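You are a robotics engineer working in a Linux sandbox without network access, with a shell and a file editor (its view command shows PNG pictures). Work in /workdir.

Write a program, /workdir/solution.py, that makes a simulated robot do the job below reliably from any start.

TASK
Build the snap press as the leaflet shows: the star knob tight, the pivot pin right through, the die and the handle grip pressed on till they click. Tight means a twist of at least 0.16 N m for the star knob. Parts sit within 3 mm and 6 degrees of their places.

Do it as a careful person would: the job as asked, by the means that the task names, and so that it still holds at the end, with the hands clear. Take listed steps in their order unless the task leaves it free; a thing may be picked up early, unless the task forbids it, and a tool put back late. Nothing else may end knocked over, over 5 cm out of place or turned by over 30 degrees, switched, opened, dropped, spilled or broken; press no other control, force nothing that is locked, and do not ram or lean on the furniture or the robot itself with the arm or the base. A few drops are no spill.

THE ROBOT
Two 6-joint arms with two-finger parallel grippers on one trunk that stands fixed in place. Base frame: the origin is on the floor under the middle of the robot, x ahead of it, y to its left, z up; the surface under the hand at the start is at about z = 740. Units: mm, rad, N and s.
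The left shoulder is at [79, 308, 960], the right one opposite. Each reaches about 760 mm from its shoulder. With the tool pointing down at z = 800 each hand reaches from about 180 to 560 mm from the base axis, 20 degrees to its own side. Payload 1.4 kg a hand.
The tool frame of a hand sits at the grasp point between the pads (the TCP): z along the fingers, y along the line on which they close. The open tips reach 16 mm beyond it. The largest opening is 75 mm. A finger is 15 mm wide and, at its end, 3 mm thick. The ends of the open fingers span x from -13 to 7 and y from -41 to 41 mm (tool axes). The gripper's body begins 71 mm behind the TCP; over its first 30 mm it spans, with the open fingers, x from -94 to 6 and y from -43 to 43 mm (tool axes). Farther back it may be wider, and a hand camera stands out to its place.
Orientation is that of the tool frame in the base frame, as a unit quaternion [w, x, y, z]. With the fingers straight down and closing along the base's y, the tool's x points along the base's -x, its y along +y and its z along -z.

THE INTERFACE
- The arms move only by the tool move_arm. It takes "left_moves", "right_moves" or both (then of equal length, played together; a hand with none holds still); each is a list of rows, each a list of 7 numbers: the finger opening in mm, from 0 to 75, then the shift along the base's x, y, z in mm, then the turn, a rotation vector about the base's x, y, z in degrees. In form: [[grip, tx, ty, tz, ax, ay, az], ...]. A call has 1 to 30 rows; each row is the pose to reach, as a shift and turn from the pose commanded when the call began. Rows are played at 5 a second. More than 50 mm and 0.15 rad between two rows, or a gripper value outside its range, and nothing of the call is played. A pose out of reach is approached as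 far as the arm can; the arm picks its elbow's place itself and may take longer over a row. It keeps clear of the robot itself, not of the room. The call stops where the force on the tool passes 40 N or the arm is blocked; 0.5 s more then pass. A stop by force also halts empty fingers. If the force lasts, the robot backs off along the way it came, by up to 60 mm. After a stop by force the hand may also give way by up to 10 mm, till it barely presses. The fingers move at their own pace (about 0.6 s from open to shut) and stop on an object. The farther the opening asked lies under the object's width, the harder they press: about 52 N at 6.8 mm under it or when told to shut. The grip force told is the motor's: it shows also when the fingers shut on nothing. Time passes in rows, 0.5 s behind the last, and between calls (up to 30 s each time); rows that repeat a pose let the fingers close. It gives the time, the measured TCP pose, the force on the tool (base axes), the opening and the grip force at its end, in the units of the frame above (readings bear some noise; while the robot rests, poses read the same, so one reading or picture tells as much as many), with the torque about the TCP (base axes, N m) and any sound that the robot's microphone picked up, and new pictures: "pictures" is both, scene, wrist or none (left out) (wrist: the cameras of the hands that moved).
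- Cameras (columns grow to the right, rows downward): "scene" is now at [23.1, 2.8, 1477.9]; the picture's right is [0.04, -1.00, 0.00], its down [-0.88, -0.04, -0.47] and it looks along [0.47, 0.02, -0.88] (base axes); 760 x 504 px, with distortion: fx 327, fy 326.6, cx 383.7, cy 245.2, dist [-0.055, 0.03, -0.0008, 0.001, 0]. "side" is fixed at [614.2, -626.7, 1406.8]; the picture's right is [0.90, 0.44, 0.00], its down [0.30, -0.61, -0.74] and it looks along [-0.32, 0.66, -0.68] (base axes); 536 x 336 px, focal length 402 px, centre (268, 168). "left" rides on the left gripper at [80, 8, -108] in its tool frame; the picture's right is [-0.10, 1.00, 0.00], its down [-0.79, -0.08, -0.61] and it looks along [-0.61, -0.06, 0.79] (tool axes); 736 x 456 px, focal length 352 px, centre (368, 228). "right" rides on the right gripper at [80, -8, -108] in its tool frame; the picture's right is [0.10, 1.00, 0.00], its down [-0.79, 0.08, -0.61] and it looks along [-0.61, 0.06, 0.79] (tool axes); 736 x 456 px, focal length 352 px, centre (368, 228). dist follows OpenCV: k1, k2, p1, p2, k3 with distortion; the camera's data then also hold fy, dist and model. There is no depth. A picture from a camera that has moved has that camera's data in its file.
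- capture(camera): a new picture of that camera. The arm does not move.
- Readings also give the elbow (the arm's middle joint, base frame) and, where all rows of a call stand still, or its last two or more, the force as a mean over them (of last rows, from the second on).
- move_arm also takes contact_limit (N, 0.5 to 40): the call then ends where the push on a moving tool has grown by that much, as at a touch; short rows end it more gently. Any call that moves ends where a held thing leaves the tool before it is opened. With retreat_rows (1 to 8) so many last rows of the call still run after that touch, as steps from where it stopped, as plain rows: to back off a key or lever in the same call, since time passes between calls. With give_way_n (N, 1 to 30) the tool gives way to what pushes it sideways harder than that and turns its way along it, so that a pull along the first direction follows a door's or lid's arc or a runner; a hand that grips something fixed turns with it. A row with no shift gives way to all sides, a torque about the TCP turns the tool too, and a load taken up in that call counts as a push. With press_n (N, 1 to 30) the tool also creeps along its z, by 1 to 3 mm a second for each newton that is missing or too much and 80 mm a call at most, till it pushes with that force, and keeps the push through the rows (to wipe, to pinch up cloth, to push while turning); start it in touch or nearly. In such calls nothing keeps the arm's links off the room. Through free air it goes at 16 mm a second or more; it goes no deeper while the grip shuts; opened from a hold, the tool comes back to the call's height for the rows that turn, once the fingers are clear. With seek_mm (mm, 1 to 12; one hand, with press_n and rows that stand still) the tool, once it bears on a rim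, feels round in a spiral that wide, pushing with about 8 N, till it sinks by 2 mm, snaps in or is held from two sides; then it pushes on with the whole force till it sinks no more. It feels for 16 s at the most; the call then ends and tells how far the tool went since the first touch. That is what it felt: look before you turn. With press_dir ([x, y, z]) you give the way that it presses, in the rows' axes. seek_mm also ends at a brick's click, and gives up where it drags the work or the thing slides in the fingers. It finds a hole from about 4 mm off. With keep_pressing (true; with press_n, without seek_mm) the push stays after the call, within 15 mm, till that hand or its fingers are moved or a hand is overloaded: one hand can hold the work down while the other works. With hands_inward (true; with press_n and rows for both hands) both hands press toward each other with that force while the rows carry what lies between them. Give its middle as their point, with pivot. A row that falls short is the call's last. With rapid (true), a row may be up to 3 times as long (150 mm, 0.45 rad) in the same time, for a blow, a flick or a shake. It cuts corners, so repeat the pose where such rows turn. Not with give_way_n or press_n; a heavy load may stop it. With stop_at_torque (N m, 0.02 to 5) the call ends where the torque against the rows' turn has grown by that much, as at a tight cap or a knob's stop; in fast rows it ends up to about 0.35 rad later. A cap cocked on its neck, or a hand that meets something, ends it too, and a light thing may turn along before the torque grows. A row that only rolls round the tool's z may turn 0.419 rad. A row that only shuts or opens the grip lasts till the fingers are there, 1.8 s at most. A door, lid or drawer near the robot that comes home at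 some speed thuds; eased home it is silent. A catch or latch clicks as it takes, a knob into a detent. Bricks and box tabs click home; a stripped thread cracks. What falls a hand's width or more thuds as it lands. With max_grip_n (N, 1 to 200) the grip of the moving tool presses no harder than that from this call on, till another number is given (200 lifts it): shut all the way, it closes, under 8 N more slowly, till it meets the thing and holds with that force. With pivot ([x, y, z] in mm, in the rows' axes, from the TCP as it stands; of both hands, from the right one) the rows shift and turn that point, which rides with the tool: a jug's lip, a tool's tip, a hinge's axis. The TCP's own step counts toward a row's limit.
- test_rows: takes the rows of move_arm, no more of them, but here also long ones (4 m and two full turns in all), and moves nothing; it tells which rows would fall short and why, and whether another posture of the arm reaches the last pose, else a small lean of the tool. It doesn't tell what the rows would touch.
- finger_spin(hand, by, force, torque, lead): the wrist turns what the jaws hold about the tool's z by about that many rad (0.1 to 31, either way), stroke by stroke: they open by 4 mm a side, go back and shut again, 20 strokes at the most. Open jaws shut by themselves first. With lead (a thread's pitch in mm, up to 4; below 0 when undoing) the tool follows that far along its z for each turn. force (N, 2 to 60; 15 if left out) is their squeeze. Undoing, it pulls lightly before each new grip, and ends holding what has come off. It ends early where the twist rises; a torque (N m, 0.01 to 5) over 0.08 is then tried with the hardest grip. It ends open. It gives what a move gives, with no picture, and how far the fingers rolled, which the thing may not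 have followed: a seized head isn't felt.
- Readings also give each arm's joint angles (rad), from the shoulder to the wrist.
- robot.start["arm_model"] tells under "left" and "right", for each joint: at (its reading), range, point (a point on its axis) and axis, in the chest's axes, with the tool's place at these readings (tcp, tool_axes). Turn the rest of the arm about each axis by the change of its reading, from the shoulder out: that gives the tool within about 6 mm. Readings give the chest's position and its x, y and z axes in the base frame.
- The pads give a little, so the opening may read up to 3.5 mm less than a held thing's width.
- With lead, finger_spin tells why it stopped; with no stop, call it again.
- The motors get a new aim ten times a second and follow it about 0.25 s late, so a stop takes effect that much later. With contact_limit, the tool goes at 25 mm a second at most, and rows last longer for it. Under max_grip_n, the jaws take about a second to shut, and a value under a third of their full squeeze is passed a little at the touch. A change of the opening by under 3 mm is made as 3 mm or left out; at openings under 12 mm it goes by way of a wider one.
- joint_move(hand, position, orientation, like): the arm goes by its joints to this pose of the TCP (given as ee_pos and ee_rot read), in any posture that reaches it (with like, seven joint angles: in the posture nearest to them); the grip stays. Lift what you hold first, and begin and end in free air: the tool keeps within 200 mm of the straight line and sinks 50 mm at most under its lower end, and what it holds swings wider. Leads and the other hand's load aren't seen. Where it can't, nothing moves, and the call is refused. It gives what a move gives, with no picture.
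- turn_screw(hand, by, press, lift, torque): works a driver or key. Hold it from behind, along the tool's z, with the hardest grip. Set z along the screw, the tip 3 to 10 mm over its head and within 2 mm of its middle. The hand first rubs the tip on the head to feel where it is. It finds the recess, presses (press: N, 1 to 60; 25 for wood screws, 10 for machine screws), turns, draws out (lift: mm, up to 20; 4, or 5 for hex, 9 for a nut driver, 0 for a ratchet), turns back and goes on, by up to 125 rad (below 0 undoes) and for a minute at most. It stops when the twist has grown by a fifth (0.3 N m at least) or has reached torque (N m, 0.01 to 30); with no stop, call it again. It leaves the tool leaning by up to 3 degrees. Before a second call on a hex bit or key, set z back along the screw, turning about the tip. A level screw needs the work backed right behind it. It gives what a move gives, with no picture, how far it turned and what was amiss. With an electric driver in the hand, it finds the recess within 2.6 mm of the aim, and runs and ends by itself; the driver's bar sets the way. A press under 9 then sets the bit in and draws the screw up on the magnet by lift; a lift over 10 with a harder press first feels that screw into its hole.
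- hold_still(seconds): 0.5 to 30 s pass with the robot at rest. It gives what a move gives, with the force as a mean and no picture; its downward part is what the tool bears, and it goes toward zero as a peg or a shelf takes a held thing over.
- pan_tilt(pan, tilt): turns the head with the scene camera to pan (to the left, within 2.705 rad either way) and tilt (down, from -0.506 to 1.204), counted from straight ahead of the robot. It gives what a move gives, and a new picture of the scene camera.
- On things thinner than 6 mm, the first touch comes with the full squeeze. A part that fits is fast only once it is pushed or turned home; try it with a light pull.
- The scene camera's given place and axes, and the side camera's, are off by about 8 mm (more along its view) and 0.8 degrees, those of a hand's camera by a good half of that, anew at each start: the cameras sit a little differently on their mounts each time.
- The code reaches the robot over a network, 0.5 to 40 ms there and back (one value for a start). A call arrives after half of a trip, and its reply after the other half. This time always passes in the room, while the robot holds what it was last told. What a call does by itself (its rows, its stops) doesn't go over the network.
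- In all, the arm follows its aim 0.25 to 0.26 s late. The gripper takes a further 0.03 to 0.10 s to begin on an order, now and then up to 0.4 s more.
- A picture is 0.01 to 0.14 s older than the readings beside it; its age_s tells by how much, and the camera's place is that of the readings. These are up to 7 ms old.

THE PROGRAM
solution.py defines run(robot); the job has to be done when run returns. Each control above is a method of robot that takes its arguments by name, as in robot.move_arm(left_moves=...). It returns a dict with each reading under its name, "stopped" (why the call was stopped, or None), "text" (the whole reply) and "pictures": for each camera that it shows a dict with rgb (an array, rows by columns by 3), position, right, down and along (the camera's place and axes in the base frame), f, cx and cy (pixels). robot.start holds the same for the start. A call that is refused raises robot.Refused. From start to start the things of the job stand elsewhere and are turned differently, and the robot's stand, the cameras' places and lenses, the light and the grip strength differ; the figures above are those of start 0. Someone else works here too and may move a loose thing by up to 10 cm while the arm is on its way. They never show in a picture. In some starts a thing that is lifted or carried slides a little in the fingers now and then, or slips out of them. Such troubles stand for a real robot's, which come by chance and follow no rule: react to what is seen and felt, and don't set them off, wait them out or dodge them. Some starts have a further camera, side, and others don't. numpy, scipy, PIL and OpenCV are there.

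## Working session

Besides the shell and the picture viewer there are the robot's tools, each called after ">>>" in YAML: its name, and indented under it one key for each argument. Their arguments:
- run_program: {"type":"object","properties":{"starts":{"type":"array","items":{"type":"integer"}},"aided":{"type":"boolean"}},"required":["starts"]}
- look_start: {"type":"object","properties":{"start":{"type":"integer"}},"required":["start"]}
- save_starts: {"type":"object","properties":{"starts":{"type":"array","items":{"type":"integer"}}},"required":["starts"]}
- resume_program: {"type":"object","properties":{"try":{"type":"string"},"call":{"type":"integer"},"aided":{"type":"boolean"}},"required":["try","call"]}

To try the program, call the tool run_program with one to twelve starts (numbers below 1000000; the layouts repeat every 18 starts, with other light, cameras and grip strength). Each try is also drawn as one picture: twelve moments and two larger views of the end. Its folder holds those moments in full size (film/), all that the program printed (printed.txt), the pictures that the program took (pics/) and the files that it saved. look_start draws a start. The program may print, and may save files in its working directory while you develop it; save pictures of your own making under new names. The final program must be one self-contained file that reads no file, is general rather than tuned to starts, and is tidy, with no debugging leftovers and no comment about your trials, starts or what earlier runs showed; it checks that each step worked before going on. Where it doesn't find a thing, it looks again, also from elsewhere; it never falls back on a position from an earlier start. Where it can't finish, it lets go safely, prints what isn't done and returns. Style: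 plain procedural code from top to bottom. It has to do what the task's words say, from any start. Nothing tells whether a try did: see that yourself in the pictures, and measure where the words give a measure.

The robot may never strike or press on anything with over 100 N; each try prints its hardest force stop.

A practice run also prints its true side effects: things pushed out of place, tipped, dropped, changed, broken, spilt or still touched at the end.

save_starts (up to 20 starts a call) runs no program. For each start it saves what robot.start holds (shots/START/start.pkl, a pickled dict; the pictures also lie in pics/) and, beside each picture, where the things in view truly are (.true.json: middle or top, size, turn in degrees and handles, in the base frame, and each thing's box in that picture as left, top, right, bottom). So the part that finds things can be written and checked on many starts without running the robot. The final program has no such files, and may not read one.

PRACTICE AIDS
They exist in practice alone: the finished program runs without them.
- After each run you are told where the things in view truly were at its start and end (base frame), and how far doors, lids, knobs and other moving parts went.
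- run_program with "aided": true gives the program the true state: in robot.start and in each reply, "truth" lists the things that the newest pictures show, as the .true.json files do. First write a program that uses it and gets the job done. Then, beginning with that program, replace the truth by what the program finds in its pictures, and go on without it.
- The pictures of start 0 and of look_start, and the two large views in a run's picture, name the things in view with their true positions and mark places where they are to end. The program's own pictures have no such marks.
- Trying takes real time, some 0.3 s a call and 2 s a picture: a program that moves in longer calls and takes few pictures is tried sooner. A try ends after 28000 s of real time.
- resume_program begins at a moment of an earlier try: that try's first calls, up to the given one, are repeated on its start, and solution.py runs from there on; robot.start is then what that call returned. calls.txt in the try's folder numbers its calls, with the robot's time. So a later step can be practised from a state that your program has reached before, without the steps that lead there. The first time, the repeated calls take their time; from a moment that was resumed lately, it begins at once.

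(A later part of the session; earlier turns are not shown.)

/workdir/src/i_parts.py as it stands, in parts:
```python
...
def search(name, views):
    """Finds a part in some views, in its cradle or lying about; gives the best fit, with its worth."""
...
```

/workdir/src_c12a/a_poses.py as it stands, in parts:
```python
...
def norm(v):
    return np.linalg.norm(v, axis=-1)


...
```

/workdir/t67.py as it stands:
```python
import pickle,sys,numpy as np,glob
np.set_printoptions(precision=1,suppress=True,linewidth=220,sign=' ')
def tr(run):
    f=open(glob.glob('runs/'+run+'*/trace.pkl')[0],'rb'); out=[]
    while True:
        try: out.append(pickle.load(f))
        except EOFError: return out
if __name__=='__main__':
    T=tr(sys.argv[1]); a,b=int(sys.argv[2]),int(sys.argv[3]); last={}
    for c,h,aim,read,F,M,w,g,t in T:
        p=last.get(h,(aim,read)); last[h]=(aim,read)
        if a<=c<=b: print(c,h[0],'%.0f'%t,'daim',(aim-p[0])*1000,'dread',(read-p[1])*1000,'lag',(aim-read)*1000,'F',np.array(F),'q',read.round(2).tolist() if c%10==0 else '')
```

```bash
cd /workdir && cat src/g_calib.py && cat dev.py | head -60 && python3 t67.py 050_start123 352 402 | cut -c1-200
```

```text
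# ------------------------------------------------------------------ calibrating the arms on the press

POSTURE_SLACK = spread(.4, .1)
RIGID = spread(.05, .02)


def nominal_mount(hand):
    s = SIDE[hand]
    along, right = unit([-.61, -.06 * s, .79]), np.array([-.0985 * s, .995, 0])
    right = unit(right - along * (along @ right))
    return pose(np.array([right, np.cross(along, right), along]).T, (80, 8 * s, -108))


def new_view(rgb, f, centre, **more):
    return dict(rgb=rgb, f=float(f), centre=np.array(centre, float) - .5, **more)


def arms_as_balls(*hands):
    return [balls_at(arm, arm['q'], arm['opening']) for arm in map(state['arms'].get, hands)]


def take_view(arm):
    """A picture of a hand's camera, with all that is needed to tell where it was taken."""
    picture, other = state['robot'].capture(camera=arm['hand'])['pictures'][arm['hand']], partner_of(arm)
    return new_view(picture['rgb'], picture['f'], (picture['cx'], picture['cy']), hand=arm['hand'],
                    read=arm['read'], way=arm['way'], load=arm['load'], width=min(arm['width'], 75),
                    arms=arms_as_balls(other['hand']), partner=(round(other['width']), other['T']))


def camera_of(view):
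    """A view's camera pose by its arm's calibration, and how that pose depends on the calibration."""
    arm = state['arms'][view['hand']]
    terms = error_terms(view['read'], view['way'], view['load'])
    frames = chain(view['read'] + np.sum(arm['model'][OFFSET.start:].reshape(4, 6) * terms, 0))
    eye = step(arm['model'][TOOL]) @ arm['mount']
    to_tool = adjoint(inv(eye)) @ adjoint(pose(frames[6, :3, :3].T))
    by_joint = to_tool @ screws(frames)
    J = np.hstack([adjoint(inv(frames[6] @ eye)), adjoint(inv(arm['mount']))] + [by_joint * row for row in terms])
    return foot(arm) @ frames[6] @ eye, J


def camera_doubt(view):
    J = camera_of(view)[1]
    return J @ state['arms'][view['hand']]['doubt'] @ J.T + POSTURE_SLACK


def fingers_in(view, camera):
    """The hand's own fingers as a thing that stands in its picture."""
    return fingers(round(view['width'])), camera @ inv(state['arms'][view['hand']]['mount'])


def world_shot(view, *without, slack=POSTURE_SLACK * 2, camera=None):
    """A view made ready for fitting a thing in the work frame."""
    others = [(MODELS[name], T) for name, T in state['things'].items() if name not in without]
    if 'hand' not in view:
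        return shot(view, view['camera'], spread(2, .25), others)
    camera = camera_of(view)[0] if camera is None else camera
    width, T = view['partner']
    return shot(view, camera, slack, others + [fingers_in(view, camera), (fingers(width), T)])


def find_mount(arm, views):
    """Finds where the camera sits on the hand from the fingers in its pictures."""
    nominal = nominal_mount(arm['hand'])
    carry = adjoint(nominal)
    doubt = carry @ spread(5, .4) @ carry.T
    shots = [shot(view, nominal, RIGID) for view in views]
    tries = [fit(fingers(75), shift(0, y, z), doubt, shots[:2], WIDE, np.eye(4)) for y in (-5, 0, 5) for z in (-5, 0, 5)]
    found = fit(fingers(75), max(tries, key=lambda t: t['score'])['T'], doubt, shots, NEAR, np.eye(4))
    note('mount', arm['hand'], found['score'], gap(nominal, inv(found['T']) @ nominal))  #DBG
    arm['mount'] = inv(found['T']) @ nominal


def sight_press(view):
    """Measures a view's camera pose on the press, and notes it for the calibration if it is sound."""
    picture, doubt = world_shot(view, 'base', 'board', slack=RIGID), camera_doubt(view)
    camera = inv(picture['look'])
    unsure = math.sqrt(np.trace(doubt[3:5, 3:5]) + np.trace(doubt[:2, :2]) / 250 ** 2)
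    starts = [np.eye(4)]
    if unsure > .025:
        turns = grid(*[np.arange(-3, 4) * .055] * 2)
        starts = [camera @ step([0, 0, 0, a, b, 0]) @ picture['look']
                  for a, b in zip(*turns) if math.hypot(a, b) < 2.5 * unsure]
    doubt = adjoint(camera) @ doubt @ adjoint(camera).T * 2
    rounds = WIDE if unsure > .008 else NEAR
    tries = [fit(MODELS['press'], T, doubt, [picture], rounds[:2], np.eye(4)) for T in starts]
    found = fit(MODELS['press'], max(tries, key=merit)['T'], doubt, [picture], FINE, np.eye(4))
    note('sight', view['hand'], round(unsure / DEG, 2), round(found['score'], 2), found['count'])  #DBG
    if found['score'] < .4 or found['count'] < (150 if unsure > .025 else 40):
        return False
    seen = found['each'][0]
    carry = adjoint(inv(seen['T']))
    H, g = carry.T @ seen['H'] @ carry, -carry.T @ seen['g']
    share = np.linalg.inv(np.eye(6) + H @ POSTURE_SLACK)
    view['sighting'] = inv(picture['look'] @ found['T']), share @ H, share @ g
    return True


def merit(found):
    return found['score'] * found['count'] ** .25


def calibrate(arm):
    """Fits an arm's errors to all its sightings of the press; those that disagree count less."""
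    for turn in range(4):
        H = np.diag(DOUBT ** -2.)
        g = H @ (USUAL - arm['model'])
        for view in arm['sightings']:
            (camera, J), (seen, A, b) = camera_of(view), view['sighting']
            b = b - A @ gap(seen, camera)
            view['misfit'] = b @ np.linalg.solve(A + np.linalg.inv(spread(50, 10)), b)
            weight = 1 / (1 + view['misfit'] / 25) if turn else 1
            H, g = H + weight * J.T @ A @ J, g + weight * J.T @ b
        arm['doubt'] = np.linalg.inv(H)
        arm['model'] = arm['model'] + arm['doubt'] @ g
    place_arm(arm)


def learn_from(view):
    """Improves the arm's calibration with a new view, if the press shows in it."""
    if sight_press(view):
        arm = state['arms'][view['hand']]
        arm['sightings'].append({key: view[key] for key in ('hand', 'read', 'way', 'load', 'sighting')})
        calibrate(arm)
    return view
import glob
for f in sorted(glob.glob('/workdir/src/[a-y]_*.py')): exec(compile(open(f).read(),f,'exec'))
from mont import mont,lab
def note(*a): print(*[round(float(x),2) if isinstance(x,(float,np.floating)) else x for x in a])
def fat(v):
    v=dict(v); v['rgb']=cv2.imdecode(v.pop('png'),1); v.setdefault('partner',(75,shift(0,0,3000))); v.setdefault('arms',[v['other']] if 'other' in v else []); return v
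def load(path):
    s,views=pickle.load(open(path,'rb'))[:2]; state.clear(); state.update(s); refresh(); return [fat(v) for v in views]
def draw(view,items,k=2,box=None,occ=(),pad=20,spacing=3,flip=None):
    """items: (model, T in camera frame)"""
    im=cv2.resize(view['rgb'][:,:,::-1],None,fx=k,fy=k,interpolation=cv2.INTER_CUBIC); allp=[]
    for i,(m,T) in enumerate(items):
        o=outline(view,m,T,[x for j,x in enumerate(items) if j!=i]+list(occ),spacing)
        for p,inn in zip(o['uv'],o['faint']):
            cv2.circle(im,tuple(np.round(((p+.5)*k-.5)*8).astype(int)),6,(0,255,255) if inn else (255,0,255),-1,cv2.LINE_AA,3)
        if i==0 or box=='all': allp.append(o['uv'])
    if box in('auto','all'):
        P=np.vstack(allp)
        if len(P)==0: return im[:50,:50]
        a=np.maximum(P.min(0)-pad,0)*k; b=(P.max(0)+pad)*k; im=im[int(a[1]):int(b[1]),int(a[0]):int(b[0])]
    elif box: im=im[int(box[1]*k):int(box[3]*k),int(box[0]*k):int(box[2]*k)]
    if flip if flip is not None else 'hand' in view: im=im[::-1,::-1]
    return np.ascontiguousarray(im)
def sized(im,w,h):
    k=min(h/im.shape[0],w/im.shape[1]); return cv2.resize(im,None,fx=k,fy=k,interpolation=cv2.INTER_AREA if k<1 else cv2.INTER_CUBIC)

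import json
LONG={'head':'press head','spring':'return spring','ram':'press ram','lever':'press lever','pin':'pivot pin','die':'lower die','knob':'star knob','grip':'handle grip'}
def truth(start):
    T={}
    for f in glob.glob(f'/workdir/shots/{start%18}/pics/*.true.json'):
        for t in json.load(open(f))['things']: T[t['name']]=t
    o=np.array(T['snap press work board']['centre'])+[50,0,0]; o[2]=749
    return {k:(np.array(T[n]['centre'])-o,T[n]['tilt'],T[n]['yaw']) for k,n in LONG.items()}

def refresh():
    fix_state()
    state['fixtures']={'table':(block(-2000,2000,-2000,2000,-60,TABLE_Z),np.eye(4)),'board':(block(*BOARD,TABLE_Z,0),np.eye(4))}
def load_state(r):
    state.clear(); state.update(pickle.load(open(f'/workdir/states/{r}.pkl','rb'))); refresh()
def load_k(run,k):
    f=glob.glob(f'/workdir/runs/{run}*/k{int(k):03d}_*.pkl')[0]; data=pickle.load(open(f,'rb')); state.clear(); state.update(data[0]); fix_state(); state.setdefault('clicked',False)
    return [[fat(v) for v in d] if isinstance(d,list) and d and isinstance(d[0],dict) and 'png' in d[0] else d for d in data[1:]]
352 l 795 daim [ 0.  0.  0.  0.  0.  0.] dread [ 0.6  1.2 -1.  -1.5 -4.3  3.9] lag [ 0.2  5.1 -4.2  3.9 -4.8 -1.1] F [-2.   1.2 -0.4] q 
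353 l 799 daim [ 305.9  404.5   76.  -745.4  703.5 -167. ] dread [ 303.   411.3   57.6 -740.1  698.2 -169. ] lag [ 3.1 -1.7 14.2 -1.4  0.5  0.9] F [ 1.1 -0.7  0.3] q 
354 l 800 daim [  24.3  123.4 -186.9   67.8  -13.2  -13.5] dread [  27.7  119.  -168.8   51.1  -12.8  -11. ] lag [-0.3  2.7 -3.9 15.3  0.2 -1.6] F [-6.9 -0.2  1.4] q 
355 l 801 daim [ -2.8   5.6 -18.4  15.8  -2.1  -1.7] dread [  0.1   7.9 -30.1  27.9  -4.   -2. ] lag [-3.2  0.4  7.8  3.1  2.1 -1.3] F [ 7.4 -0.9 -1.6] q 
356 l 802 daim [-2.9 -0.9  6.1 -6.7  1.1 -0.1] dread [-5.   3.1  1.4 -0.3  2.   0.1] lag [-1.1 -3.6 12.6 -3.3  1.1 -1.5] F [ 2.9  0.7 -0.2] q 
357 l 802 daim [-1.  -3.3  4.7 -6.4 -0.1 -0.2] dread [ 1.6 -1.4  0.5  1.3 -0.1 -0. ] lag [ -3.7  -5.6  16.8 -10.9   1.1  -1.7] F [ 7.5 -0.8 -3.2] q 
358 l 803 daim [-1.6 -2.4  4.3 -7.4 -0.  -0.2] dread [ -2.5   4.   16.7 -21.2  -0.2   2.1] lag [ -2.7 -11.9   4.4   2.9   1.3  -3.9] F [-6.1  1.1  1.1] q 
359 l 804 daim [-0.6 -5.3 -9.8  9.9  0.1 -1.5] dread [-1.5 -4.4 -5.1 14.   2.2 -0. ] lag [ -1.9 -12.9  -0.3  -1.2  -0.7  -5.4] F [-1.2  0.5 -0.5] q 
360 l 805 daim [  10.8   95.4 -177.    66.9  -10.1   -9.2] dread [   5.1   74.2 -158.5   48.1   -6.3  -12. ] lag [  3.8   8.3 -18.8  17.6  -4.5  -2.6] F [-7.1  0.8  1.7] q [-0.07, 1.43, -0.87, -1.57, 
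361 l 806 daim [  6.7  17.  -13.9  14.5  -3.7   1.6] dread [  7.1  12.7 -20.8  15.2  -7.9  -0.1] lag [  3.3  12.7 -11.9  16.8  -0.3  -0.9] F [ 6.  -1.3 -2.3] q 
362 l 806 daim [ 1.9  6.5  3.6  1.9  2.5  1.7] dread [ 0.2  7.7  8.6  6.8  8.   0. ] lag [  5.1  11.4 -16.9  12.   -5.8   0.8] F [-9.2  0.8  2.4] q 
363 l 807 daim [ 1.8  1.  -5.4 -2.8 -2.1  1.8] dread [  1.5   3.3 -12.3   3.9  -0.8   0. ] lag [  5.4   9.1 -10.    5.3  -7.1   2.5] F [-1.3  0.   0.3] q 
364 l 808 daim [  8.7 -69.2 148.5 -84.1  -8.3  -3.3] dread [  9.  -54.4 137.  -80.5 -14.1  -0.1] lag [ 5.  -5.7  1.5  1.8 -1.3 -0.7] F [ 9.8 -0.7 -3.3] q 
365 l 809 daim [ -0.3 -11.6   6.7  -1.6   3.1  -2.5] dread [ -1.3 -15.1   9.2  -5.4   5.2   0.1] lag [ 6.  -2.2 -1.   5.5 -3.4 -3.3] F [-6.8  0.2  2. ] q 
366 l 810 daim [  8.4 -52.2 111.4 -58.2  -6.4  -8.9] dread [  7.9 -55.7 108.9 -59.1  -4.3  -7. ] lag [ 6.6  1.4  1.5  6.4 -5.5 -5.2] F [ 8.9 -1.9 -2.8] q 
367 l 810 daim [ 0.9  2.9  2.1  0.5 -2.5 -1.5] dread [ -0.5   2.1   8.2 -15.9   1.9  -0. ] lag [ 8.   2.2 -4.6 22.8 -9.9 -6.7] F [ 2.5 -0.4 -0.6] q 
368 l 811 daim [ 1.1  1.6 -4.8 13.4 -3.6 -1.6] dread [  3.   -1.3  -4.4  12.3 -11.7  -9.1] lag [ 6.1  5.1 -5.1 23.8 -1.7  0.8] F [-0.7 -0.3  0.6] q 
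369 l 812 daim [-1.1  2.3 -0.5  3.1  5.1  5.8] dread [-0.2 -0.1 -0.2  1.9  1.9  5. ] lag [ 5.2  7.5 -5.4 25.   1.4  1.6] F [-2.3 -0.2  0.9] q 
370 l 813 daim [-1.   2.4 -0.3  1.6  4.   2.5] dread [ 0.1  0.2  0.   0.   0.  -0. ] lag [ 4.1  9.7 -5.8 26.5  5.4  4.1] F [-1.5 -0.7  1.4] q [-0.05, 1.33, -0.64, -1.69, 0.45, 1.26]
371 l 814 daim [-1.1  2.3 -0.4  1.6  4.   2.5] dread [-1.1  1.  -0.7 -0.3 11.8  4.1] lag [ 4.1 11.1 -5.5 28.5 -2.4  2.5] F [-1.4  0.9  0.9] q 
372 l 814 daim [  7.6 -43.7  97.6 -51.5 -11.6  -6.4] dread [  5.8 -30.9  75.  -56.  -10.8  -0. ] lag [ 5.9 -1.7 17.1 33.  -3.1 -3.9] F [-2.5 -0.3  2.2] q 
373 l 815 daim [ 2.  -9.5 16.1  4.5 -2.4 -5.1] dread [  2.2 -11.8  17.   -1.5  -3.   -0.1] lag [ 5.7  0.6 16.2 39.  -2.6 -8.8] F [ 4.  -1.1  0.6] q 
374 l 816 daim [ -7.8  -0.2 -15.6 -39.1   3.7   8.1] dread [-1.8 -0.8  1.3 -3.4  0.  -1.9] lag [-0.3  1.2 -0.7  3.3  1.1  1.2] F [-1.  -0.7 -0.1] q 
375 l 817 daim [  9.8 -39.2  88.8 -38.5  -7.  -10.4] dread [  4.2 -32.8  78.3 -55.8  -1.9  -5. ] lag [ 5.3 -5.2  9.9 20.7 -4.  -4.1] F [ 3.5 -0.3  0.5] q 
376 l 818 daim [ 5.3 -5.   8.  14.1 -3.9 -5.2] dread [ 3.  -2.3  4.8 -0.1 -5.  -4. ] lag [ 7.6 -7.8 13.1 34.8 -2.9 -5.3] F [ 1.1 -1.5  1.3] q 
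377 l 819 daim [ 2.9 -3.1  4.2 14.1  0.1 -2.1] dread [ 3.6 -7.5  2.3 18.1 -4.1 -1. ] lag [ 6.9 -3.3 15.  30.8  1.3 -6.4] F [ 0.3 -0.1  0.8] q 
378 l 820 daim [ -9.    3.7 -14.4 -30.6  -0.2   7.2] dread [-1.7 -0.3  1.2 -7.4 -0.  -1.9] lag [-0.4  0.7 -0.6  7.7  1.1  2.6] F [-0.2  0.7  0.5] q 
379 l 820 daim [  9.7 -32.1  80.7 -37.9  -3.   -5.6] dread [  2.1 -27.4  71.3 -53.8  -1.1  -0. ] lag [ 7.2 -4.   8.9 23.7 -0.8 -2.9] F [-4.1 -0.3  2.5] q 
380 l 821 daim [ 6.9 -3.6  7.3 12.8 -1.4 -4.6] dread [ 6.2 -5.6  7.4  0.2 -1.9 -0. ] lag [ 7.9 -2.   8.7 36.3 -0.2 -7.5] F [ 3.2 -0.5  0.4] q [-0.02, 1.21, -0.38, -1.85, 0.44, 1.25]
381 l 822 daim [-10.    2.4  -8.1 -36.4   1.3   8.2] dread [-3.8 -0.6 -0.7 -0.4  5.   0.1] lag [ 1.7  1.   1.3  0.3 -3.9  0.6] F [-3.1 -0.2  0.8] q 
382 l 824 daim [  -2.  -105.7   13.2   90.7    3.8    0.1] dread [ -1.  -92.7  11.3  90.2   0.3  -0. ] lag [  0.8 -12.    3.2   0.8  -0.4   0.8] F [ 4.8 -0.7 -3. ] q 
383 l 828 daim [  765.5 -1323.    623.7  1432.9  -400.2 -1308.7] dread [  760.4 -1332.    627.9  1423.   -398.  -1304. ] lag [ 5.9 -3.  -1.  10.7 -2.6 -3.9] F [ 1.4  1.1  1.4] q 
384 l 829 daim [ 0.  0.  0.  0.  0.  0.] dread [-0.  -1.   0.5  3.4 -2.   0. ] lag [ 5.9 -2.1 -1.5  7.3 -0.6 -3.9] F [ 1.   0.4 -0.3] q 
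385 l 834 daim [-1212.8   513.2   -34.9  -882.2   -18.6   481. ] dread [-1202.3   506.    -31.6  -871.5   -21.2   475.1] lag [-4.6  5.2 -4.8 -3.3  2.   2.1] F [-1.7  0.5  0.4] q 
386 l 836 daim [  82.8   23.5 -195.7  382.3  516.   821.9] dread [  77.4   25.3 -194.1  374.2  512.2  820. ] lag [ 0.8  3.4 -6.3  4.7  5.8  4. ] F [-0.8  0.2 -0.1] q 
387 l 839 daim [ 318.7  482.2 -638.   107.  -212.  -773.1] dread [ 320.8  477.  -629.5   95.9 -203.2 -771. ] lag [ -1.3   8.6 -14.8  15.8  -3.    1.9] F [-7.2  0.5 -2.2] q 
388 l 842 daim [  233.     22.7  -194.1   362.4  -472.  -1183.2] dread [  228.5    33.5  -213.3   379.   -468.8 -1177. ] lag [ 3.3 -2.1  4.4 -0.8 -6.1 -4.3] F [-3.4 -1.4 -1.9] q 
389 l 844 daim [ 131.9 -402.6  843.4 -707.1 -187.7   -8.9] dread [ 134.6 -394.4  848.8 -705.6 -194.1  -16.9] lag [  0.6 -10.3  -1.   -2.3   0.3   3.8] F [ 2.   1.2  0. ] q 
390 l 847 daim [ 445.8 -639.   218.5  738.4  374.   662.6] dread [ 442.5 -652.7  225.2  727.7  373.7  660. ] lag [ 3.9  3.4 -7.6  8.4  0.7  6.4] F [ 0.4  0.7  0.7] q [0.73, -0.22, 0.26, -0.34, 0.04, -
391 l 853 daim [ 0.  0.  0.  0.  0.  0.] dread [ 2.6 -1.8  1.3  0.2 -1.5  4.9] lag [ 1.3  5.2 -8.9  8.2  2.2  1.5] F [ 0.2 -1.   0.7] q 
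392 l 857 daim [ -710.8  1318.   -814.3 -1010.2    64.7    64.3] dread [ -705.6  1312.3  -804.9 -1016.2    62.7    66.1] lag [ -4.   10.9 -18.4  14.2   4.1  -0.3] F [-9.   0.3  1.3] q 
393 l 858 daim [  -7.1  183.9 -310.4  163.2   12.    10.4] dread [  -6.1  184.4 -294.3  153.9   12.     7. ] lag [ -5.   10.4 -34.5  23.5   4.1   3.1] F [-8.4 -0.4  1.5] q 
394 l 859 daim [-1.1 -4.2 -5.4  3.6  0.2  2.7] dread [ -2.6  -0.1 -21.4  15.6   0.1  -0. ] lag [ -3.4   6.3 -18.4  11.5   4.2   5.8] F [-3.3  0.  -0.1] q 
395 l 860 daim [   3.6  124.5 -196.8   70.    -1.2    1.6] dread [   2.6  108.  -200.8   56.2   -1.8   -0. ] lag [ -2.5  22.8 -14.4  25.2   4.8   7.4] F [-8.   0.   1.5] q 
396 l 861 daim [  1.9   6.2  17.6   3.7   0.1   1.5] dread [-0.4 16.8 21.6 19.4  3.9  5. ] lag [ -0.2  12.3 -18.5   9.6   1.    3.9] F [-1.7 -0.1  0.2] q 
397 l 861 daim [ 2.1 -4.7 -5.2 -9.2 -2.5 -2.7] dread [  1.2   6.5 -19.6   1.6  -2.   -0. ] lag [ 0.7  1.1 -4.2 -1.2  0.5  1.2] F [-5.9  0.2  0.2] q 
398 l 862 daim [  1.7 -10.1  11.2 -10.7  -1.3  -2.6] dread [  1.1  -1.1   8.6 -12.7   1.8   0.1] lag [ 1.2 -7.9 -1.6  0.8 -2.6 -1.5] F [ 8.9 -0.3 -2.9] q 
399 l 863 daim [ 1.3 -9.1  3.5 -0.2 -2.5 -2.7] dread [ 2.1 -7.2  5.9  2.  -2.  -0. ] lag [ 0.4 -9.8 -4.  -1.4 -3.1 -4.1] F [ 9.4  0.2 -2.3] q 
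400 l 864 daim [ 0.6 -4.1 -1.1 -1.9 -1.3 -2.6] dread [  0.3  -8.8 -21.6   3.7  -4.9  -5. ] lag [ 0.7 -5.  16.5 -7.   0.5 -1.7] F [ 6.  -0.8  0. ] q [0.03, 1.39, -1.06, -1.12, 0.11, 0.01]
401 l 865 daim [ 0.  0.  0.  0.  0.  0.] dread [-0.4  1.8 -1.4  0.4  0.9  0. ] lag [ 1.2 -6.9 17.9 -7.4 -0.4 -1.7] F [-0.8  0.5  0.7] q 
402 l 866 daim [  -8.3 -286.2  442.7 -140.2    6.5    7.6] dread [  -5.9 -288.2  461.7 -140.3    2.3    1.9] lag [-1.3 -4.9 -1.1 -7.3  3.8  3.9] F [ 7.3  0.3 -0.5] q 
```

```bash
cd /workdir && cat src/c_vision.py && cat vk.py
```

```text
# ------------------------------------------------------------------ pictures

def paint_score(colours, paint):
    """How well colours suit a paint, from 0 to 1."""
    r, g, b = colours[..., 0], colours[..., 1], colours[..., 2]
    top = np.maximum(np.maximum(r, g), b) + 8
    if paint == 'green':
        return ramp((g - np.maximum(r, b * 1.04)) / top, .03, .13) * ramp((g - r) / top, .1, .25)
    if paint == 'red':
        return ramp((r - np.maximum(g, b)) / top, .3, .5) * ramp((g - b) / top, .2, .1)
    if paint == 'brass':
        return ramp((np.minimum(g, r) - b) / top, .25, .42) * ramp((r - g) / top, -.1, 0)
    if paint == 'wood':
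        return ramp((r - b) / top, .1, .2) * ramp((r - g) / top, .3, .2)
    if paint == 'board':
        return ramp((b - r) / top, -.12, 0) * ramp((g - b) / top, .2, .1)
    if paint in ('steel', 'coil', 'black', 'finger', 'paper'):
        return ramp((top - 8 - np.minimum(np.minimum(r, g), b)) / (top + 15), .42, .25)
    return np.ones_like(r)


def project(view, X):
    """Pixels of points given in the camera's frame."""
    return X[..., :2] / np.maximum(X[..., 2:], 1e-3) * view['f'] + view['centre']


def in_picture(view, X, border=4):
    uv = project(view, X)
    return (X[..., 2] > 25) & np.all((uv > border) & (uv < np.array(view['rgb'].shape[1::-1]) - 1 - border), -1)


def ray_entry(solid_, eye, rays):
    """At what multiple of their length rays enter a solid; infinite where they miss it."""
    entry = np.full(len(rays), np.inf)
    middle = solid_['middle'] - eye
    near = np.nonzero(middle @ middle - (rays @ middle) ** 2 / np.sum(rays * rays, 1) < solid_['radius'] ** 2)[0]
    if len(near):
        planes = solid_['planes']
        slope = rays[near] @ planes[:, :3].T + 1e-12
        t = -(planes[:, :3] @ eye + planes[:, 3]) / slope
        first, last = np.where(slope < 0, t, -np.inf).max(1), np.where(slope > 0, t, np.inf).min(1)
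        entry[near] = np.where((first < last) & (last > 0), first, np.inf)
    return entry


def outline(view, model, T, others=(), spacing=4.):
    """Points on the visible edges of a model at pose T in the camera's frame, with their normals."""
    V, ends, kind = model['V'], model['ends'], model['kind']
    facing = np.einsum('ekj,ej->ek', model['normals'], unit(inv(T)[:3, 3] - V[ends[:, 0]]))
    rim = (facing[:, 0] * facing[:, 1] < 0) & (kind != DRAWN)
    shown = rim | (kind == CREASE) & (facing.min(1) > .12) | (kind == DRAWN) & (facing[:, 0] > .2)
    shown = np.nonzero(shown & (model['paint'] != PAINTS.index('none')))[0]
    A, B = apply(T, V[ends[shown, 0]]), apply(T, V[ends[shown, 1]])
    length = norm(np.cross(B - A, unit(A + B))) * view['f'] / np.maximum((A[:, 2] + B[:, 2]) / 2, 60)
    run_up = np.cumsum(length)
    stations = np.arange(spacing / 2, length.sum(), spacing)
    k = np.minimum(np.searchsorted(run_up, stations), len(length) - 1)
    X = B[k] - (B - A)[k] * ((run_up[k] - stations) / length[k])[:, None]
    inside = in_picture(view, X)
    edge, along, X = shown[k][inside], (B - A)[k][inside], X[inside]

    def flat(direction):
        return (direction - X * direction[:, 2:] / X[:, 2:])[:, :2]
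    normal = unit(flat(along))[:, ::-1] * [1, -1]
    outward = np.where(kind[edge, None] == DRAWN, model['normals'][edge, 1], model['normals'][edge].sum(1))
    normal *= np.where(np.sum(normal * flat(outward @ T[:3, :3].T), 1) < 0, -1, 1)[:, None]

    # One ray just inside each edge tells if it is hidden, one just outside what lies behind it.
    n, aside = len(X), np.c_[normal, np.zeros(len(X))] * X[:, 2:] / view['f']
    rays = np.vstack([X - .3 * aside, X + 1.5 * aside])
    clear = 1 - .8 / norm(X) - .004 * (kind[edge] == DRAWN)
    seen, behind, depth = np.ones(n, bool), np.zeros(n, int), np.full(n, np.inf)
    for j, (other, place) in enumerate([(model, T)] + list(others)):
        eye, local = inv(place)[:3, 3], rays @ place[:3, :3]
        for number, solid_ in enumerate(other['solids']):
            entry = ray_entry(solid_, eye, local)
            if j == 0:
                entry[np.tile(model['owner'][edge] == number, 2)] = np.inf
            seen &= (entry[:n] > clear) & (entry[n:] > .96)
            behind[entry[n:] < depth] = solid_['paint']
            depth = np.minimum(depth, entry[n:])
    paint = model['paint'][edge]
    faint = (kind[edge] != DRAWN) & (~rim[edge] | (behind == paint))
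    seen &= ~(faint & rim[edge] & (depth < 1.012))
    points = dict(X=apply(inv(T), X), uv=project(view, X), normal=normal, paint=paint, faint=faint, edge=edge)
    return {key: value[seen] for key, value in points.items()}


def edge_gate(paint, inner, outer):
    """How well the colours on the two sides of an edge suit a thing of this paint."""
    within, beyond = paint_score(inner, paint), paint_score(outer, paint)
    darker = ramp((outer.mean(-1) - inner.mean(-1)) / (outer.mean(-1) + 10), -.05, .25)
    if paint in ('green', 'red', 'brass', 'board', 'wood', 'paper'):
        return within * (1 - .9 * beyond)
    if paint in ('black', 'finger'):
        return within * np.maximum(.3 + .7 * darker, 1 - beyond)
    return darker if paint == 'hole' else within


def find_edges(view, points, reach):
    """The best edges along each point's normal: their offsets in pixels, and their weights."""
    s, normal = np.arange(-reach - 4, reach + 4.01, .5), points['normal']
    image, colour = view['rgb'].astype(np.float32), 0
    for k in (-1, 0, 1):
        P = (points['uv'] + k * normal[:, ::-1] * [-1, 1])[:, None] + normal[:, None] * s[:, None]
        colour = colour + cv2.remap(image, P.astype(np.float32), None, cv2.INTER_LINEAR, borderMode=cv2.BORDER_REPLICATE) / 3
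    change = colour[:, 3:] - colour[:, :-3]
    grey = change.mean(2)
    slope = np.sqrt(grey ** 2 + 3 * np.mean((change - grey[..., None]) ** 2, 2))
    s, colour = (s[3:] + s[:-3]) / 2, (colour[:, 1:-2] + colour[:, 2:-1]) / 2
    before, peak, after = slope[:, 4:-6], slope[:, 5:-5], slope[:, 6:-4]
    offset = s[5:-5] + .25 * np.clip((after - before) / np.maximum(2 * peak - before - after, 1e-6), -1, 1)
    inner, outer = colour[:, :-10], colour[:, 10:]
    contrast = peak / (12 + .12 * np.maximum(inner.mean(2), outer.mean(2)))
    weight = contrast ** 2 / (contrast ** 2 + .25) * ((peak >= before) & (peak > after))
    weight *= ramp(peak / (cv2.dilate(slope, np.ones((1, 13), np.uint8))[:, 5:-5] + 1e-3), .1, .6)
    for paint in np.unique(points['paint']):
        i, name = points['paint'] == paint, PAINTS[paint]
        weight[i] *= np.where(points['faint'][i, None], .4 * paint_score(inner[i], name) * paint_score(outer[i], name),
                              .03 + .97 * edge_gate(name, inner[i], outer[i]))
    best = np.argsort(-weight, 1)[:, :5]
    return np.take_along_axis(offset, best, 1), np.take_along_axis(weight, best, 1)


def pull(view, points, edges, T, blur):
    """How the edges found pull on a model at pose T: normal equations for a step, and their support."""
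    X, (offset, weight) = apply(T, points['X']), edges
    moved = np.sum((project(view, X) - points['uv']) * points['normal'], 1)
    near = weight * np.exp(-.5 * ((offset - moved[:, None]) / blur) ** 2)
    total = near.sum(1)
    miss = (near * offset).sum(1) / np.maximum(total, 1e-9) - moved
    trust = total / (total + .25) / (blur ** 2 + 1)
    by_shift = np.c_[points['normal'], -np.sum(points['normal'] * X[:, :2], 1) / X[:, 2]] * view['f'] / X[:, 2:]
    by_shift = by_shift @ T[:3, :3]
    J = np.c_[by_shift, np.cross(points['X'], by_shift)]
    return J.T @ (J * trust[:, None]), J.T @ (trust * miss), near.max(1)[~points['faint']]


WIDE = ((20, (10, 7, 5)), (10, (4, 3, 2)), (5, (2, 1.2, 1)))
NEAR = ((8, (4, 3, 2)), (5, (2, 1.2, 1)))
FINE = ((4, (1.5, 1)),)


def shot(view, camera, slack, others=()):
    """A picture for fitting: its camera's pose, that pose's covariance, and what else stands in it."""
    return dict(view=view, look=inv(camera), slack=slack, others=[(m, inv(camera) @ T) for m, T in others])


def fit(model, T, doubt, shots, rounds=NEAR, prior=None):
    """Lays a model onto the edges in several pictures, from pose T.

    The pose is known beforehand as prior, with covariance doubt. Gives the pose, its covariance,
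    the share of its outline that lies on edges, and what each picture says by itself.
    """
    prior, known = T if prior is None else prior, np.linalg.inv(doubt)
    each = [dict(shot=s, T=s['look'] @ T, H=np.zeros((6, 6)), g=np.zeros(6), support=np.zeros(0)) for s in shots]
    H = known
    for reach, blurs in rounds:
        live = []
        for e in each:
            e['points'] = outline(e['shot']['view'], model, e['T'], e['shot']['others'])
            if len(e['points']['X']) >= 6:
                e['edges'] = find_edges(e['shot']['view'], e['points'], reach)
                live.append(e)
        for blur in np.repeat(blurs, 3):
            H, g = known, -known @ gap(prior, T)
            for e in live:
                e['H'], e['g'], e['support'] = pull(e['shot']['view'], e['points'], e['edges'], e['T'], blur)
                e['g'] = e['g'] + e['H'] @ gap(e['shot']['look'] @ T, e['T'])
                carry = adjoint(inv(e['T']))
                e['slack'] = carry @ e['shot']['slack'] @ carry.T
                e['share'] = np.linalg.inv(np.eye(6) + e['H'] @ e['slack'])
                H, g = H + e['share'] @ e['H'], g + e['share'] @ e['g']
            move = np.linalg.solve(H, g)
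            T = T @ step(move)
            for e in live:
                e['g'] = e['g'] - e['H'] @ move
                e['T'] = e['shot']['look'] @ T @ step(e['slack'] @ e['share'] @ e['g'])
    support = np.concatenate([e['support'] for e in each] + [np.zeros(0)])
    return dict(T=T, doubt=np.linalg.inv(H), score=support.sum() / (len(support) + 4), count=len(support), each=each)
"""vk.py RUN k008,k009 [name] : draws kept views with the part's outline"""
from dev import *
import sys
d=sorted(glob.glob('runs/'+sys.argv[1]+'*'))[0]; ims=[]
plain='-p' in sys.argv; full='-f' in sys.argv
for k in sys.argv[2].split(','):
    f=glob.glob(f'{d}/k{int(k):03d}_*.pkl')[0]; data=pickle.load(open(f,'rb')); state.clear(); state.update(data[0]); fix_state()
    views=[fat(v) for v in data[1]]; name=sys.argv[3]
    T=data[3] if len(data)>3 else state['things'][name]
    for v in views:
        if '-1' in sys.argv and v is not views[0]: continue
        p=world_shot(v,name)
        if len(data)>3:
            import dev; dev.note=lambda *a:None
            p0=anchored(world_shot(v,'base',slack=camera_doubt(v)*2),MODELS['base'],np.eye(4)); p=world_shot(v,name,camera=inv(p0['look']))
        c=project(v,apply(p['look'],middle_of(name,T))); r=max(60,1.6*norm(MODELS[name]['V']-MODELS[name]['middle']).max()*v['f']/norm(apply(p['look'],middle_of(name,T))))
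        box=None if full else (max(c[0]-r,0),max(c[1]-r,0),max(c[0]+r,60),max(c[1]+r,60))
        im=draw(v,[] if plain else [(MODELS[name],p['look']@T)],k=1 if full else 4,box=box,occ=p['others'])
        if im.size: ims.append(lab(im if full else sized(im,420,420),f'{k} {v["hand"]}'))
mont(ims,2 if full else 4,'v/a.png')
```

```bash
cd /workdir && cat > t69.py <<'E'
from t67 import *
L=np.array([600,600,450,260,190,130])
for d in sorted(glob.glob('runs/04[7-9]*')+glob.glob('runs/050*')):
    try: T=tr(d[5:])
    except Exception: continue
    last={}; E=[];H=[]
    for c,h,aim,read,F,M,w,g,t in T:
        p=last.get(h,aim); last[h]=aim
        if np.linalg.norm((aim-p)*L)>150:
            (H if g>1 and w>3 else E).append(np.linalg.norm((aim-read)*L))
    if E: print(d[5:],'empty',len(E),np.percentile(E,[50,90,99,100]),'held',len(H),H and np.percentile(H,[50,90,100]))
E
python3 t69.py; grep -h -e STOP runs/04*/notes.txt runs/050*/notes.txt | cut -c1-150 | head -30
```

```text
047_start109 empty 129 [  7.7  12.9  19.4  30.2] held 36 [ 22.5  27.   30.2]
047_start110 empty 102 [   5.     8.9   23.1  111.8] held 39 [  8.6  14.1  23.3]
047_start111 empty 82 [  6.4  11.2  14.4  14.8] held 9 [ 12.3  20.   20.7]
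047_start112 empty 79 [  5.1  10.3  15.4  16.1] held 10 [  8.5  15.6  18.5]
047_start113 empty 138 [  6.2  12.8  18.8  43.6] held 66 [  6.   11.   16.3]
048_start110 empty 5 [  7.5  14.5  18.6  19. ] held 4 [  6.2   9.3  10.4]
049_start115 empty 153 [  6.7  17.3  21.6  22.6] held 68 [  5.7   9.2  19.3]
049_start116 empty 110 [  6.5  13.7  20.7  21.1] held 39 [  7.   14.3  18. ]
049_start119 empty 36 [ 3.6  5.8  7.1  7.3] held 1 [ 3.  3.  3.]
049_start121 empty 147 [  6.8  11.4  16.4  17.8] held 70 [  4.8   8.5  29.4]
049_start122 empty 87 [  6.2   9.9  12.4  12.5] held 11 [  7.2  13.6  14.8]
050_start123 empty 162 [  6.9  28.   51.1  54.3] held 46 [ 10.2  36.8  56. ]
050_start125 empty 104 [  5.8  11.4  75.4  85.9] held 23 [  7.9  12.6  22.5]
050_start126 empty 117 [  4.6   8.1  17.6  95. ] held 43 [  4.4  17.6  22.9]
050_start128 empty 104 [  5.1  10.4  42.2  84.6] held 30 [  6.8  14.8  22.2]
050_start137 empty 164 [  6.    9.2  13.   15.3] held 66 [  9.5  11.7  17.3]
[160 61] STOP right stopped in row 6 (right hand): the held thing left the tool; the commanded pose is now the measured one [] [ 1.2  1.6 -1.4] [ 0.74
[168 75] STOP left stopped in row 4 (left hand): the held thing left the tool; the commanded pose is now the measured one [] [-0.8 -0.8 -0.9] [-0.59  
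[398 116] STOP right None ["right hand out of reach, approached as far as the arm can: row 19 (row 19: the arm can't take that pose from this posture;
[496 118] STOP right stopped in row 25 (right hand): the held thing left the tool; the commanded pose is now the measured one [] [ 0.4 -0.4  0. ] [ 0.
[542 124] STOP left stopped in row 5 (left hand): the held thing left the tool; the commanded pose is now the measured one [] [ 0.2 -0.6 -1.4] [-0.26 
[312 65] STOP right stopped in row 5 (right hand): the held thing left the tool; the commanded pose is now the measured one [] [-1.8  -0.42  0.6 ] [ 0
[569 117] STOP left stopped in row 1 (left hand): the held thing left the tool; the commanded pose is now the measured one [] [0.71 0.49 1.4 ] [ 0.32 
[407 130] STOP left stopped in row 6 (left hand): the held thing left the tool; the commanded pose is now the measured one [] [ 0.48  0.81 -1.4 ] [ 0.
[44 47] STOP left stopped in row 5 (left hand): the held thing left the tool; the commanded pose is now the measured one [] [-0.5  0.  -1.4] [ 0.51  0
[152 76] STOP left stopped in row 6 (left hand): the held thing left the tool; the commanded pose is now the measured one [] [ 1.11  0.49 -0.8 ] [-0.8
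[494 126] STOP left stopped in row 1 (left hand): the held thing left the tool; the commanded pose is now the measured one [] [ 0.59 -0.51 -1.1 ] [-0.
[494 116] STOP left stopped in row 4 (left hand): the held thing left the tool; the commanded pose is now the measured one [] [0.2 0.1 0.2] [-0.72  0.
[14 7] STOP left None ['left hand out of reach, approached as far as the arm can: row 4 (row 4: joint 4 at its end (1 is at the shoulder); short by 6.
[581 26] STOP left None ["left hand out of reach, approached as far as the arm can: row 2 (row 2: the arm would meet the robot's body; short by 8.0 mm
[420 82] STOP left stopped in row 1 (left hand): the arm was blocked (hand on something outside); the commanded pose is now the measured one [] [-15.9
[421 82] STOP left stopped in row 1 (left hand): the force on the tool passed its limit at 40 N (the readings are from after the stop); the commanded 
[423 82] STOP left stopped in row 1 (left hand): the force on the tool passed its limit at 40 N (the readings are from after the stop); the commanded 
[459 95] STOP left stopped in row 5 (left hand): the force on the tool passed its limit at 40 N (the readings are from after the stop); the commanded 
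[22 10] STOP right None ['right hand out of reach, approached as far as the arm can: row 11 (row 11: joint 4 at its end (1 is at the shoulder); short 
[555 106] STOP right stopped in row 1 (right hand): the held thing left the tool; the commanded pose is now the measured one [] [-2.99 -1.12 -1.4 ] [ 
```

```bash
cd /workdir && cat > t70.py <<'E'
from t67 import *
import re
for d in sorted(glob.glob('runs/0[3-5]*')):
    try: T=tr(d[5:])
    except Exception: continue
    C=[(c,h[0],round(read[2],2)) for c,h,aim,read,F,M,w,g,t in T if read[2]<-.9]
    if C:
        N=[l for l in open(d+'/notes.txt') if re.search(r'\] (plan|nudge|DONE|put down|watch|again|survey|k\d+@)',l)]
        what=set()
        for c,h,e in C:
            p=[l for l in N if int(l[1:].split()[0])<c]
            what.add(' '.join(p[-1].split()[2:4]) if p else 'survey')
        print(d[5:],len(C),min(e for c,h,e in C),what)
E
python3 t70.py
```

```text
032_start40 1 -0.98 {'watch [-102.66'}
032_start41 4 -1.26 {'survey', 'watch [-93.05'}
032_start43 1 -0.96 {'watch [-158.89'}
033_start43 1 -0.99 {'watch [-218.44'}
033_start58 2 -0.93 {'watch [-71.7', 'watch [-278.36'}
033_start59 2 -1.0 {'survey'}
039_start92 2 -1.21 {'survey'}
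042_start102 2 -1.07 {'survey'}
042_start96 2 -1.27 {'survey'}
042_start99 32 -1.29 {'survey', 'put down'}
044_start102 7 -0.92 {'plan ram'}
045_start103 41 -1.27 {'plan grip', 'watch [-137.48', 'watch [-155.97', 'watch [-205.68', 'plan head', 'watch [-112.07'}
045_start105 6 -0.94 {'nudge spring'}
045_start117 1 -0.96 {'watch [-175.61'}
046_start120 1 -0.93 {'watch ['}
046_start124 16 -1.14 {'watch [-236.45'}
047_start110 37 -1.19 {'survey', 'watch [-188.65', 'watch [-142.29'}
047_start111 1 -0.9 {'watch [-16.51'}
047_start112 1 -0.93 {'watch [-203.23'}
047_start113 1 -1.1 {'survey'}
049_start121 1 -0.91 {'plan head'}
050_start123 37 -1.13 {'plan spring', 'nudge spring'}
050_start125 4 -1.18 {'watch [', 'survey'}
050_start126 2 -1.16 {'DONE grip', 'survey'}
050_start128 3 -1.27 {'survey'}
050_start137 1 -0.94 {'survey'}
```

```bash
cd /workdir && grep -n -e unchain -e joint_room src/*.py; cat src/h_find.py; cat ed.py
```

```text
src/d_arm.py:36:def unchain(T):
src/d_arm.py:50:    return q, np.minimum(joint_room(q), (UPPER + FORE - span) / 100)
src/d_arm.py:53:def joint_room(q):
src/d_arm.py:101:    q, room = unchain(inv(foot(arm)) @ T @ inv(step(arm['model'][TOOL])))
src/d_arm.py:104:    return q, np.minimum(np.minimum(room, joint_room(read)), (UPPER + FORE - span) / 100)
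src/e_plan.py:127:    extra = extra[joint_room(extra - arm['model'][OFFSET]) > .03]


# ------------------------------------------------------------------ finding things

CELLS = np.array(grid(np.arange(-270, 300, 30), np.arange(-480, 481, 30), [0., 70.])).T


def smoothed(view, sigma=.8):
    return cv2.GaussianBlur(view['rgb'].astype(np.float32), (0, 0), sigma)


def edge_maps(view):
    """For eight directions: how clear an edge across that direction lies at or beside each pixel."""
    if 'edges' not in view:
        image = smoothed(view, .7)
        slopes = [cv2.Sobel(image, -1, *d, scale=.22) for d in ((1, 0), (0, 1))]
        x, y = [s * math.sqrt(3) + s.mean(2, keepdims=True) * (1 - math.sqrt(3)) for s in slopes]
        level = (12 + .12 * cv2.dilate(image.mean(2), np.ones((5, 5), np.uint8))) ** 2
        straight, slanted = np.mean(x * x - y * y, 2) / level, np.mean(2 * x * y, 2) / level
        strength, maps = np.hypot(straight, slanted), []
        for a in np.arange(8) * np.pi / 4:
            lined_up = ramp((straight * math.cos(a) + slanted * math.sin(a)) / (strength + 1e-6), .3, .85)
            maps.append(cv2.dilate(lined_up * strength / (strength + .25), np.ones((3, 3), np.uint8)))
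        view['edges'] = (np.array(maps) * 255).astype(np.uint8)
    return view['edges']


def paint_map(view, paint):
    if paint not in view:
        image = smoothed(view)
        score = paint_score(image, paint)
        if paint in ('black', 'hole'):
            score = score * ramp(image.mean(2) / np.median(image.mean(2)), 1, .55)
        view[paint] = (score * 255).astype(np.uint8)
    return view[paint]


def match(model, T, shots, offsets):
    """How well a model's outline suits the pictures at pose T shifted by each of the offsets."""
    total, count = np.zeros(len(offsets)), 0
    for picture in shots:
        view, here = picture['view'], picture['look'] @ T
        points = outline(view, model, here, picture['others'], 4)
        middle, size = apply(here, model['middle']), np.array(view['rgb'].shape[1::-1])
        moved = np.round(project(view, middle + offsets @ picture['look'][:3, :3].T) - project(view, middle)).astype(int)

        def sample(image, uv, layer=0):
            uv = np.round(uv).astype(int)
            index = (layer * size[1] + uv[:, 1]) * size[0] + uv[:, 0]
            return image.take(index + (moved[:, 1:] * size[0] + moved[:, :1]), mode='clip') * np.float32(1 / 255)
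        for paint in np.unique(points['paint']):
            keep = (points['paint'] == paint) & ~points['faint']
            uv, normal, name = points['uv'][keep], points['normal'][keep], PAINTS[paint]
            layer = np.round(np.arctan2(normal[:, 1], normal[:, 0]) * 8 / np.pi).astype(int) % 8
            gate = sample(paint_map(view, name), uv - 2.5 * normal)
            if name in ('green', 'red', 'brass', 'black', 'board', 'paper'):
                gate = gate * (1 - .8 * sample(paint_map(view, name), uv + 3 * normal))
            total += np.sum(sample(edge_maps(view), uv, layer) * gate, 1)
            count += len(uv)
    return total / (count + 6)


def square(reach, spacing):
    return np.array(grid(*[np.arange(-reach, reach + .1, spacing)] * 2, [0])).T


def peaks(score, apart, most):
    """Rows and columns of a map's highest local maxima, the highest first."""
    rows, columns = np.nonzero((score >= cv2.dilate(score, np.ones((apart, apart), np.uint8))) & (score > .02))
    return [(rows[k], columns[k]) for k in np.argsort(-score[rows, columns])[:most]]


def scene_view(pan, tilt):
    """An undistorted picture of the scene camera."""
    reply = state['robot'].pan_tilt(pan=pan, tilt=tilt)
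    picture = reply['pictures']['scene']
    f, cx, cy = picture['f'], picture['cx'], picture['cy']
    lens = np.array([[f, 0, cx - .5], [0, picture.get('fy', f), cy - .5], [0, 0, 1]])
    ideal = np.array([[f, 0, cx - .5], [0, f, cy - .5], [0, 0, 1]])
    rgb = cv2.undistort(picture['rgb'], lens, np.array(picture.get('dist', np.zeros(5)), float), None, ideal)
    axes = Rotation.from_matrix(np.array([picture['right'], picture['down'], picture['along']]).T).as_matrix()
    return new_view(rgb, f, (cx, cy), camera=state['site'] @ pose(axes, picture['position']), arms=arms_as_balls(*SIDE))


def locate_press(view):
    """The press's pose in a scene view, or None."""
    picture, model, guesses = shot(view, view['camera'], RIGID), MODELS['press'], []
    green = cv2.GaussianBlur(paint_map(view, 'green').astype(np.float32) / 255, (0, 0), 9)
    offsets = square(72, 4)
    for row, column in peaks(green, 31, 5):
        ray = view['camera'][:3, :3] @ np.r_[((column, row) - view['centre']) / view['f'], 1]
        spot = (view['camera'][:3, 3] - ray * (view['camera'][2, 3] - 15) / ray[2]) * [1, 1, 0]
        for yaw in range(0, 360, 6):
            score = match(model, pose(None, spot) @ rz(yaw), [picture], offsets)
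            guesses.append((score.max(), pose(None, spot + offsets[score.argmax()]) @ rz(yaw)))
    guesses.sort(key=lambda guess: -guess[0])
    tries = [fit(model, T, spread((20, 20, 15), (1, 1, 5)), [picture], WIDE) for _, T in guesses[:12]]
    found = max(tries, key=merit, default=None)
    note('press', np.array([g[0] for g in guesses[:5]]), np.array([t['score'] for t in tries]), found['count'])  #DBG
    return found['T'] if found and found['score'] > .4 else None


def find_press():
    """Looks for the press with the scene camera and ties the work frame to it."""
    for pan, tilt in ((.05, 1.02), (.4, .95), (-.35, .95), (0, .75), (0, 1.2)):
        view = scene_view(pan, tilt)
        T = locate_press(view)
        if T is not None:
            level = pose(None, T[:3, 3]) @ spin(2, math.atan2(T[1, 0], T[0, 0]))
            state['site'] = inv(level) @ state['site']
            for arm in state['arms'].values():
                place_arm(arm)
            view.update(camera=inv(T) @ view['camera'], arms=arms_as_balls(*SIDE))
            state['things'].update(base=np.eye(4), board=np.eye(4))
            state['gaze'] = pan, tilt, view['camera']
            state['fixtures']['board'] = block(*BOARD, TABLE_Z, 0), np.eye(4)
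            return view
    raise Setback('the press was not found')


def facing(azimuth, lean, bank=0):
    """Tool orientations: fingers down, leaning forward and to the side, turned to an azimuth."""
    return rz(azimuth) @ ry(-np.asarray(lean)) @ rx(bank) @ DOWN


def bearing(arm, point):
    towards = np.asarray(point) - foot(arm)[:3, 3]
    return np.degrees(np.arctan2(towards[..., 1], towards[..., 0]))


def viewing_poses(arm, points, orientations, distances, aside=0.):
    """Tool poses that show each point at its distance in the clear upper part of the picture."""
    T = orientations.copy()
    sight = unit(np.c_[np.broadcast_to(aside, len(T)), np.full(len(T), -.3), np.ones(len(T))])
    seen = apply(arm['mount'], sight * np.reshape(distances, (-1, 1)))
    T[:, :3, 3] = points - (T[:, :3, :3] @ seen[..., None])[..., 0]
    return T


def clear_of_fingers(arm, X):
    """Whether points in the camera's frame show in the picture and not behind the open fingers."""
    uv = X[..., :2] / np.maximum(X[..., 2:], 1e-3)
    between = (np.abs(uv[..., 0]) < .17) & (uv[..., 1] < .3)
    return (X[..., 2] > 60) & (np.abs(uv[..., 0]) < .98) & (uv[..., 1] > -.6) & ((uv[..., 1] < -.12) | between)


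def plan_survey(arm, need, count):
    """Chooses views that together show the cells of the table, and the press for calibrating."""
    n = 1500
    points = CELLS[rng.choice(len(CELLS), n, p=need / need.sum())]
    points[:n // 4] = rng.normal(0, 40, (n // 4, 3))
    turned = facing(bearing(arm, points) + rng.uniform(-70, 70, n), rng.uniform(-20, 40, n), rng.uniform(-20, 20, n))
    T = viewing_poses(arm, points, turned, rng.uniform(280, 460, n))
    q, room = joints_for(arm, T)
    q, T = q[room > .12], T[room > .12]
    free = clearance(arm, q, surroundings()) > 35
    q, looks = q[free], inv(T[free] @ arm['mount'])

    def worth(points):
        X = placed(looks, points)
        return clear_of_fingers(arm, X) * ramp(norm(X), 620, 330)
    shows, press = worth(CELLS), worth(MODELS['press']['skin']).mean(1)
    chosen, novel = [int(np.argmax(press + .1 * shows.mean(1)))], np.ones(len(q))
    while len(chosen) < count:
        need *= 1 - .6 * shows[chosen[-1]]
        novel *= ramp(norm(q - q[chosen[-1]]), 0, 1.1)
        gain = shows @ need
        chosen.append(int(np.argmax((gain / gain.max() + .5 * press) * novel ** .5)))
    route = chosen[:1]
    while len(route) < count:
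        route.append(min(set(chosen) - set(route), key=lambda k: travel(q[k], q[route[-1]])))
    return T[free][route]


def sweep(arm, need, count):
    """Takes a hand's camera over the table, and gives its views."""
    views = []
    set_opening(arm, 75)
    for T in plan_survey(arm, need * ramp(CELLS[:, 1] * SIDE[arm['hand']], -200, 0), count):
        try:
            move_to(arm, joints_for(arm, T)[0], margin=30)
            views.append(learn_from(take_view(arm)))
        except Setback as setback:
            print(setback)
    park(arm)
    return views


def survey():
    """Takes both hand cameras over the table. Calibrates the arms and gives the views."""
    need, views = 1 / (1 + off_board(CELLS) / 100), []
    for hand, arm in state['arms'].items():
        mine = sweep(arm, need, 13)
        find_mount(arm, mine)
        calibrate(arm)
        for _ in range(2):
            arm['sightings'] = [view for view in mine if sight_press(view)]
            calibrate(arm)
        note('misfit', np.array([v['misfit'] for v in arm['sightings']]))  #DBG
        if len(arm['sightings']) < 4:
            raise Setback('the %s arm could not be calibrated' % hand)
        views += mine
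    return views


def set_up(robot):
    state.update(robot=robot, arms={}, things={}, fixtures={}, last_seen={}, clicked=False, site=shift(0, 0, TABLE_Z - 740))
    state['fixtures']['table'] = block(-2000, 2000, -2000, 2000, -60, TABLE_Z), np.eye(4)
    for hand, side in SIDE.items():
        state['arms'][hand] = dict(hand=hand, foot=shift(60, 300 * side, 960), model=USUAL.copy(), doubt=np.diag(DOUBT ** 2),
                                   mount=nominal_mount(hand), sightings=[], way=np.zeros(6), held=None, load=NO_LOAD, opening=75.)
    take_readings(robot.start)
    for arm in state['arms'].values():
        arm['aim'] = arm['read']
def sub(p,a,b,n=1):
    p='/workdir/src/'+p; s=open(p).read(); assert a in s,(p,a); open(p,'w').write(s.replace(a,b,n))
def between(p,a,b,new):
    p='/workdir/src/'+p; s=open(p).read(); i=s.index(a); j=s.index(b,i+1) if b else len(s); open(p,'w').write(s[:i]+new+s[j:])
```

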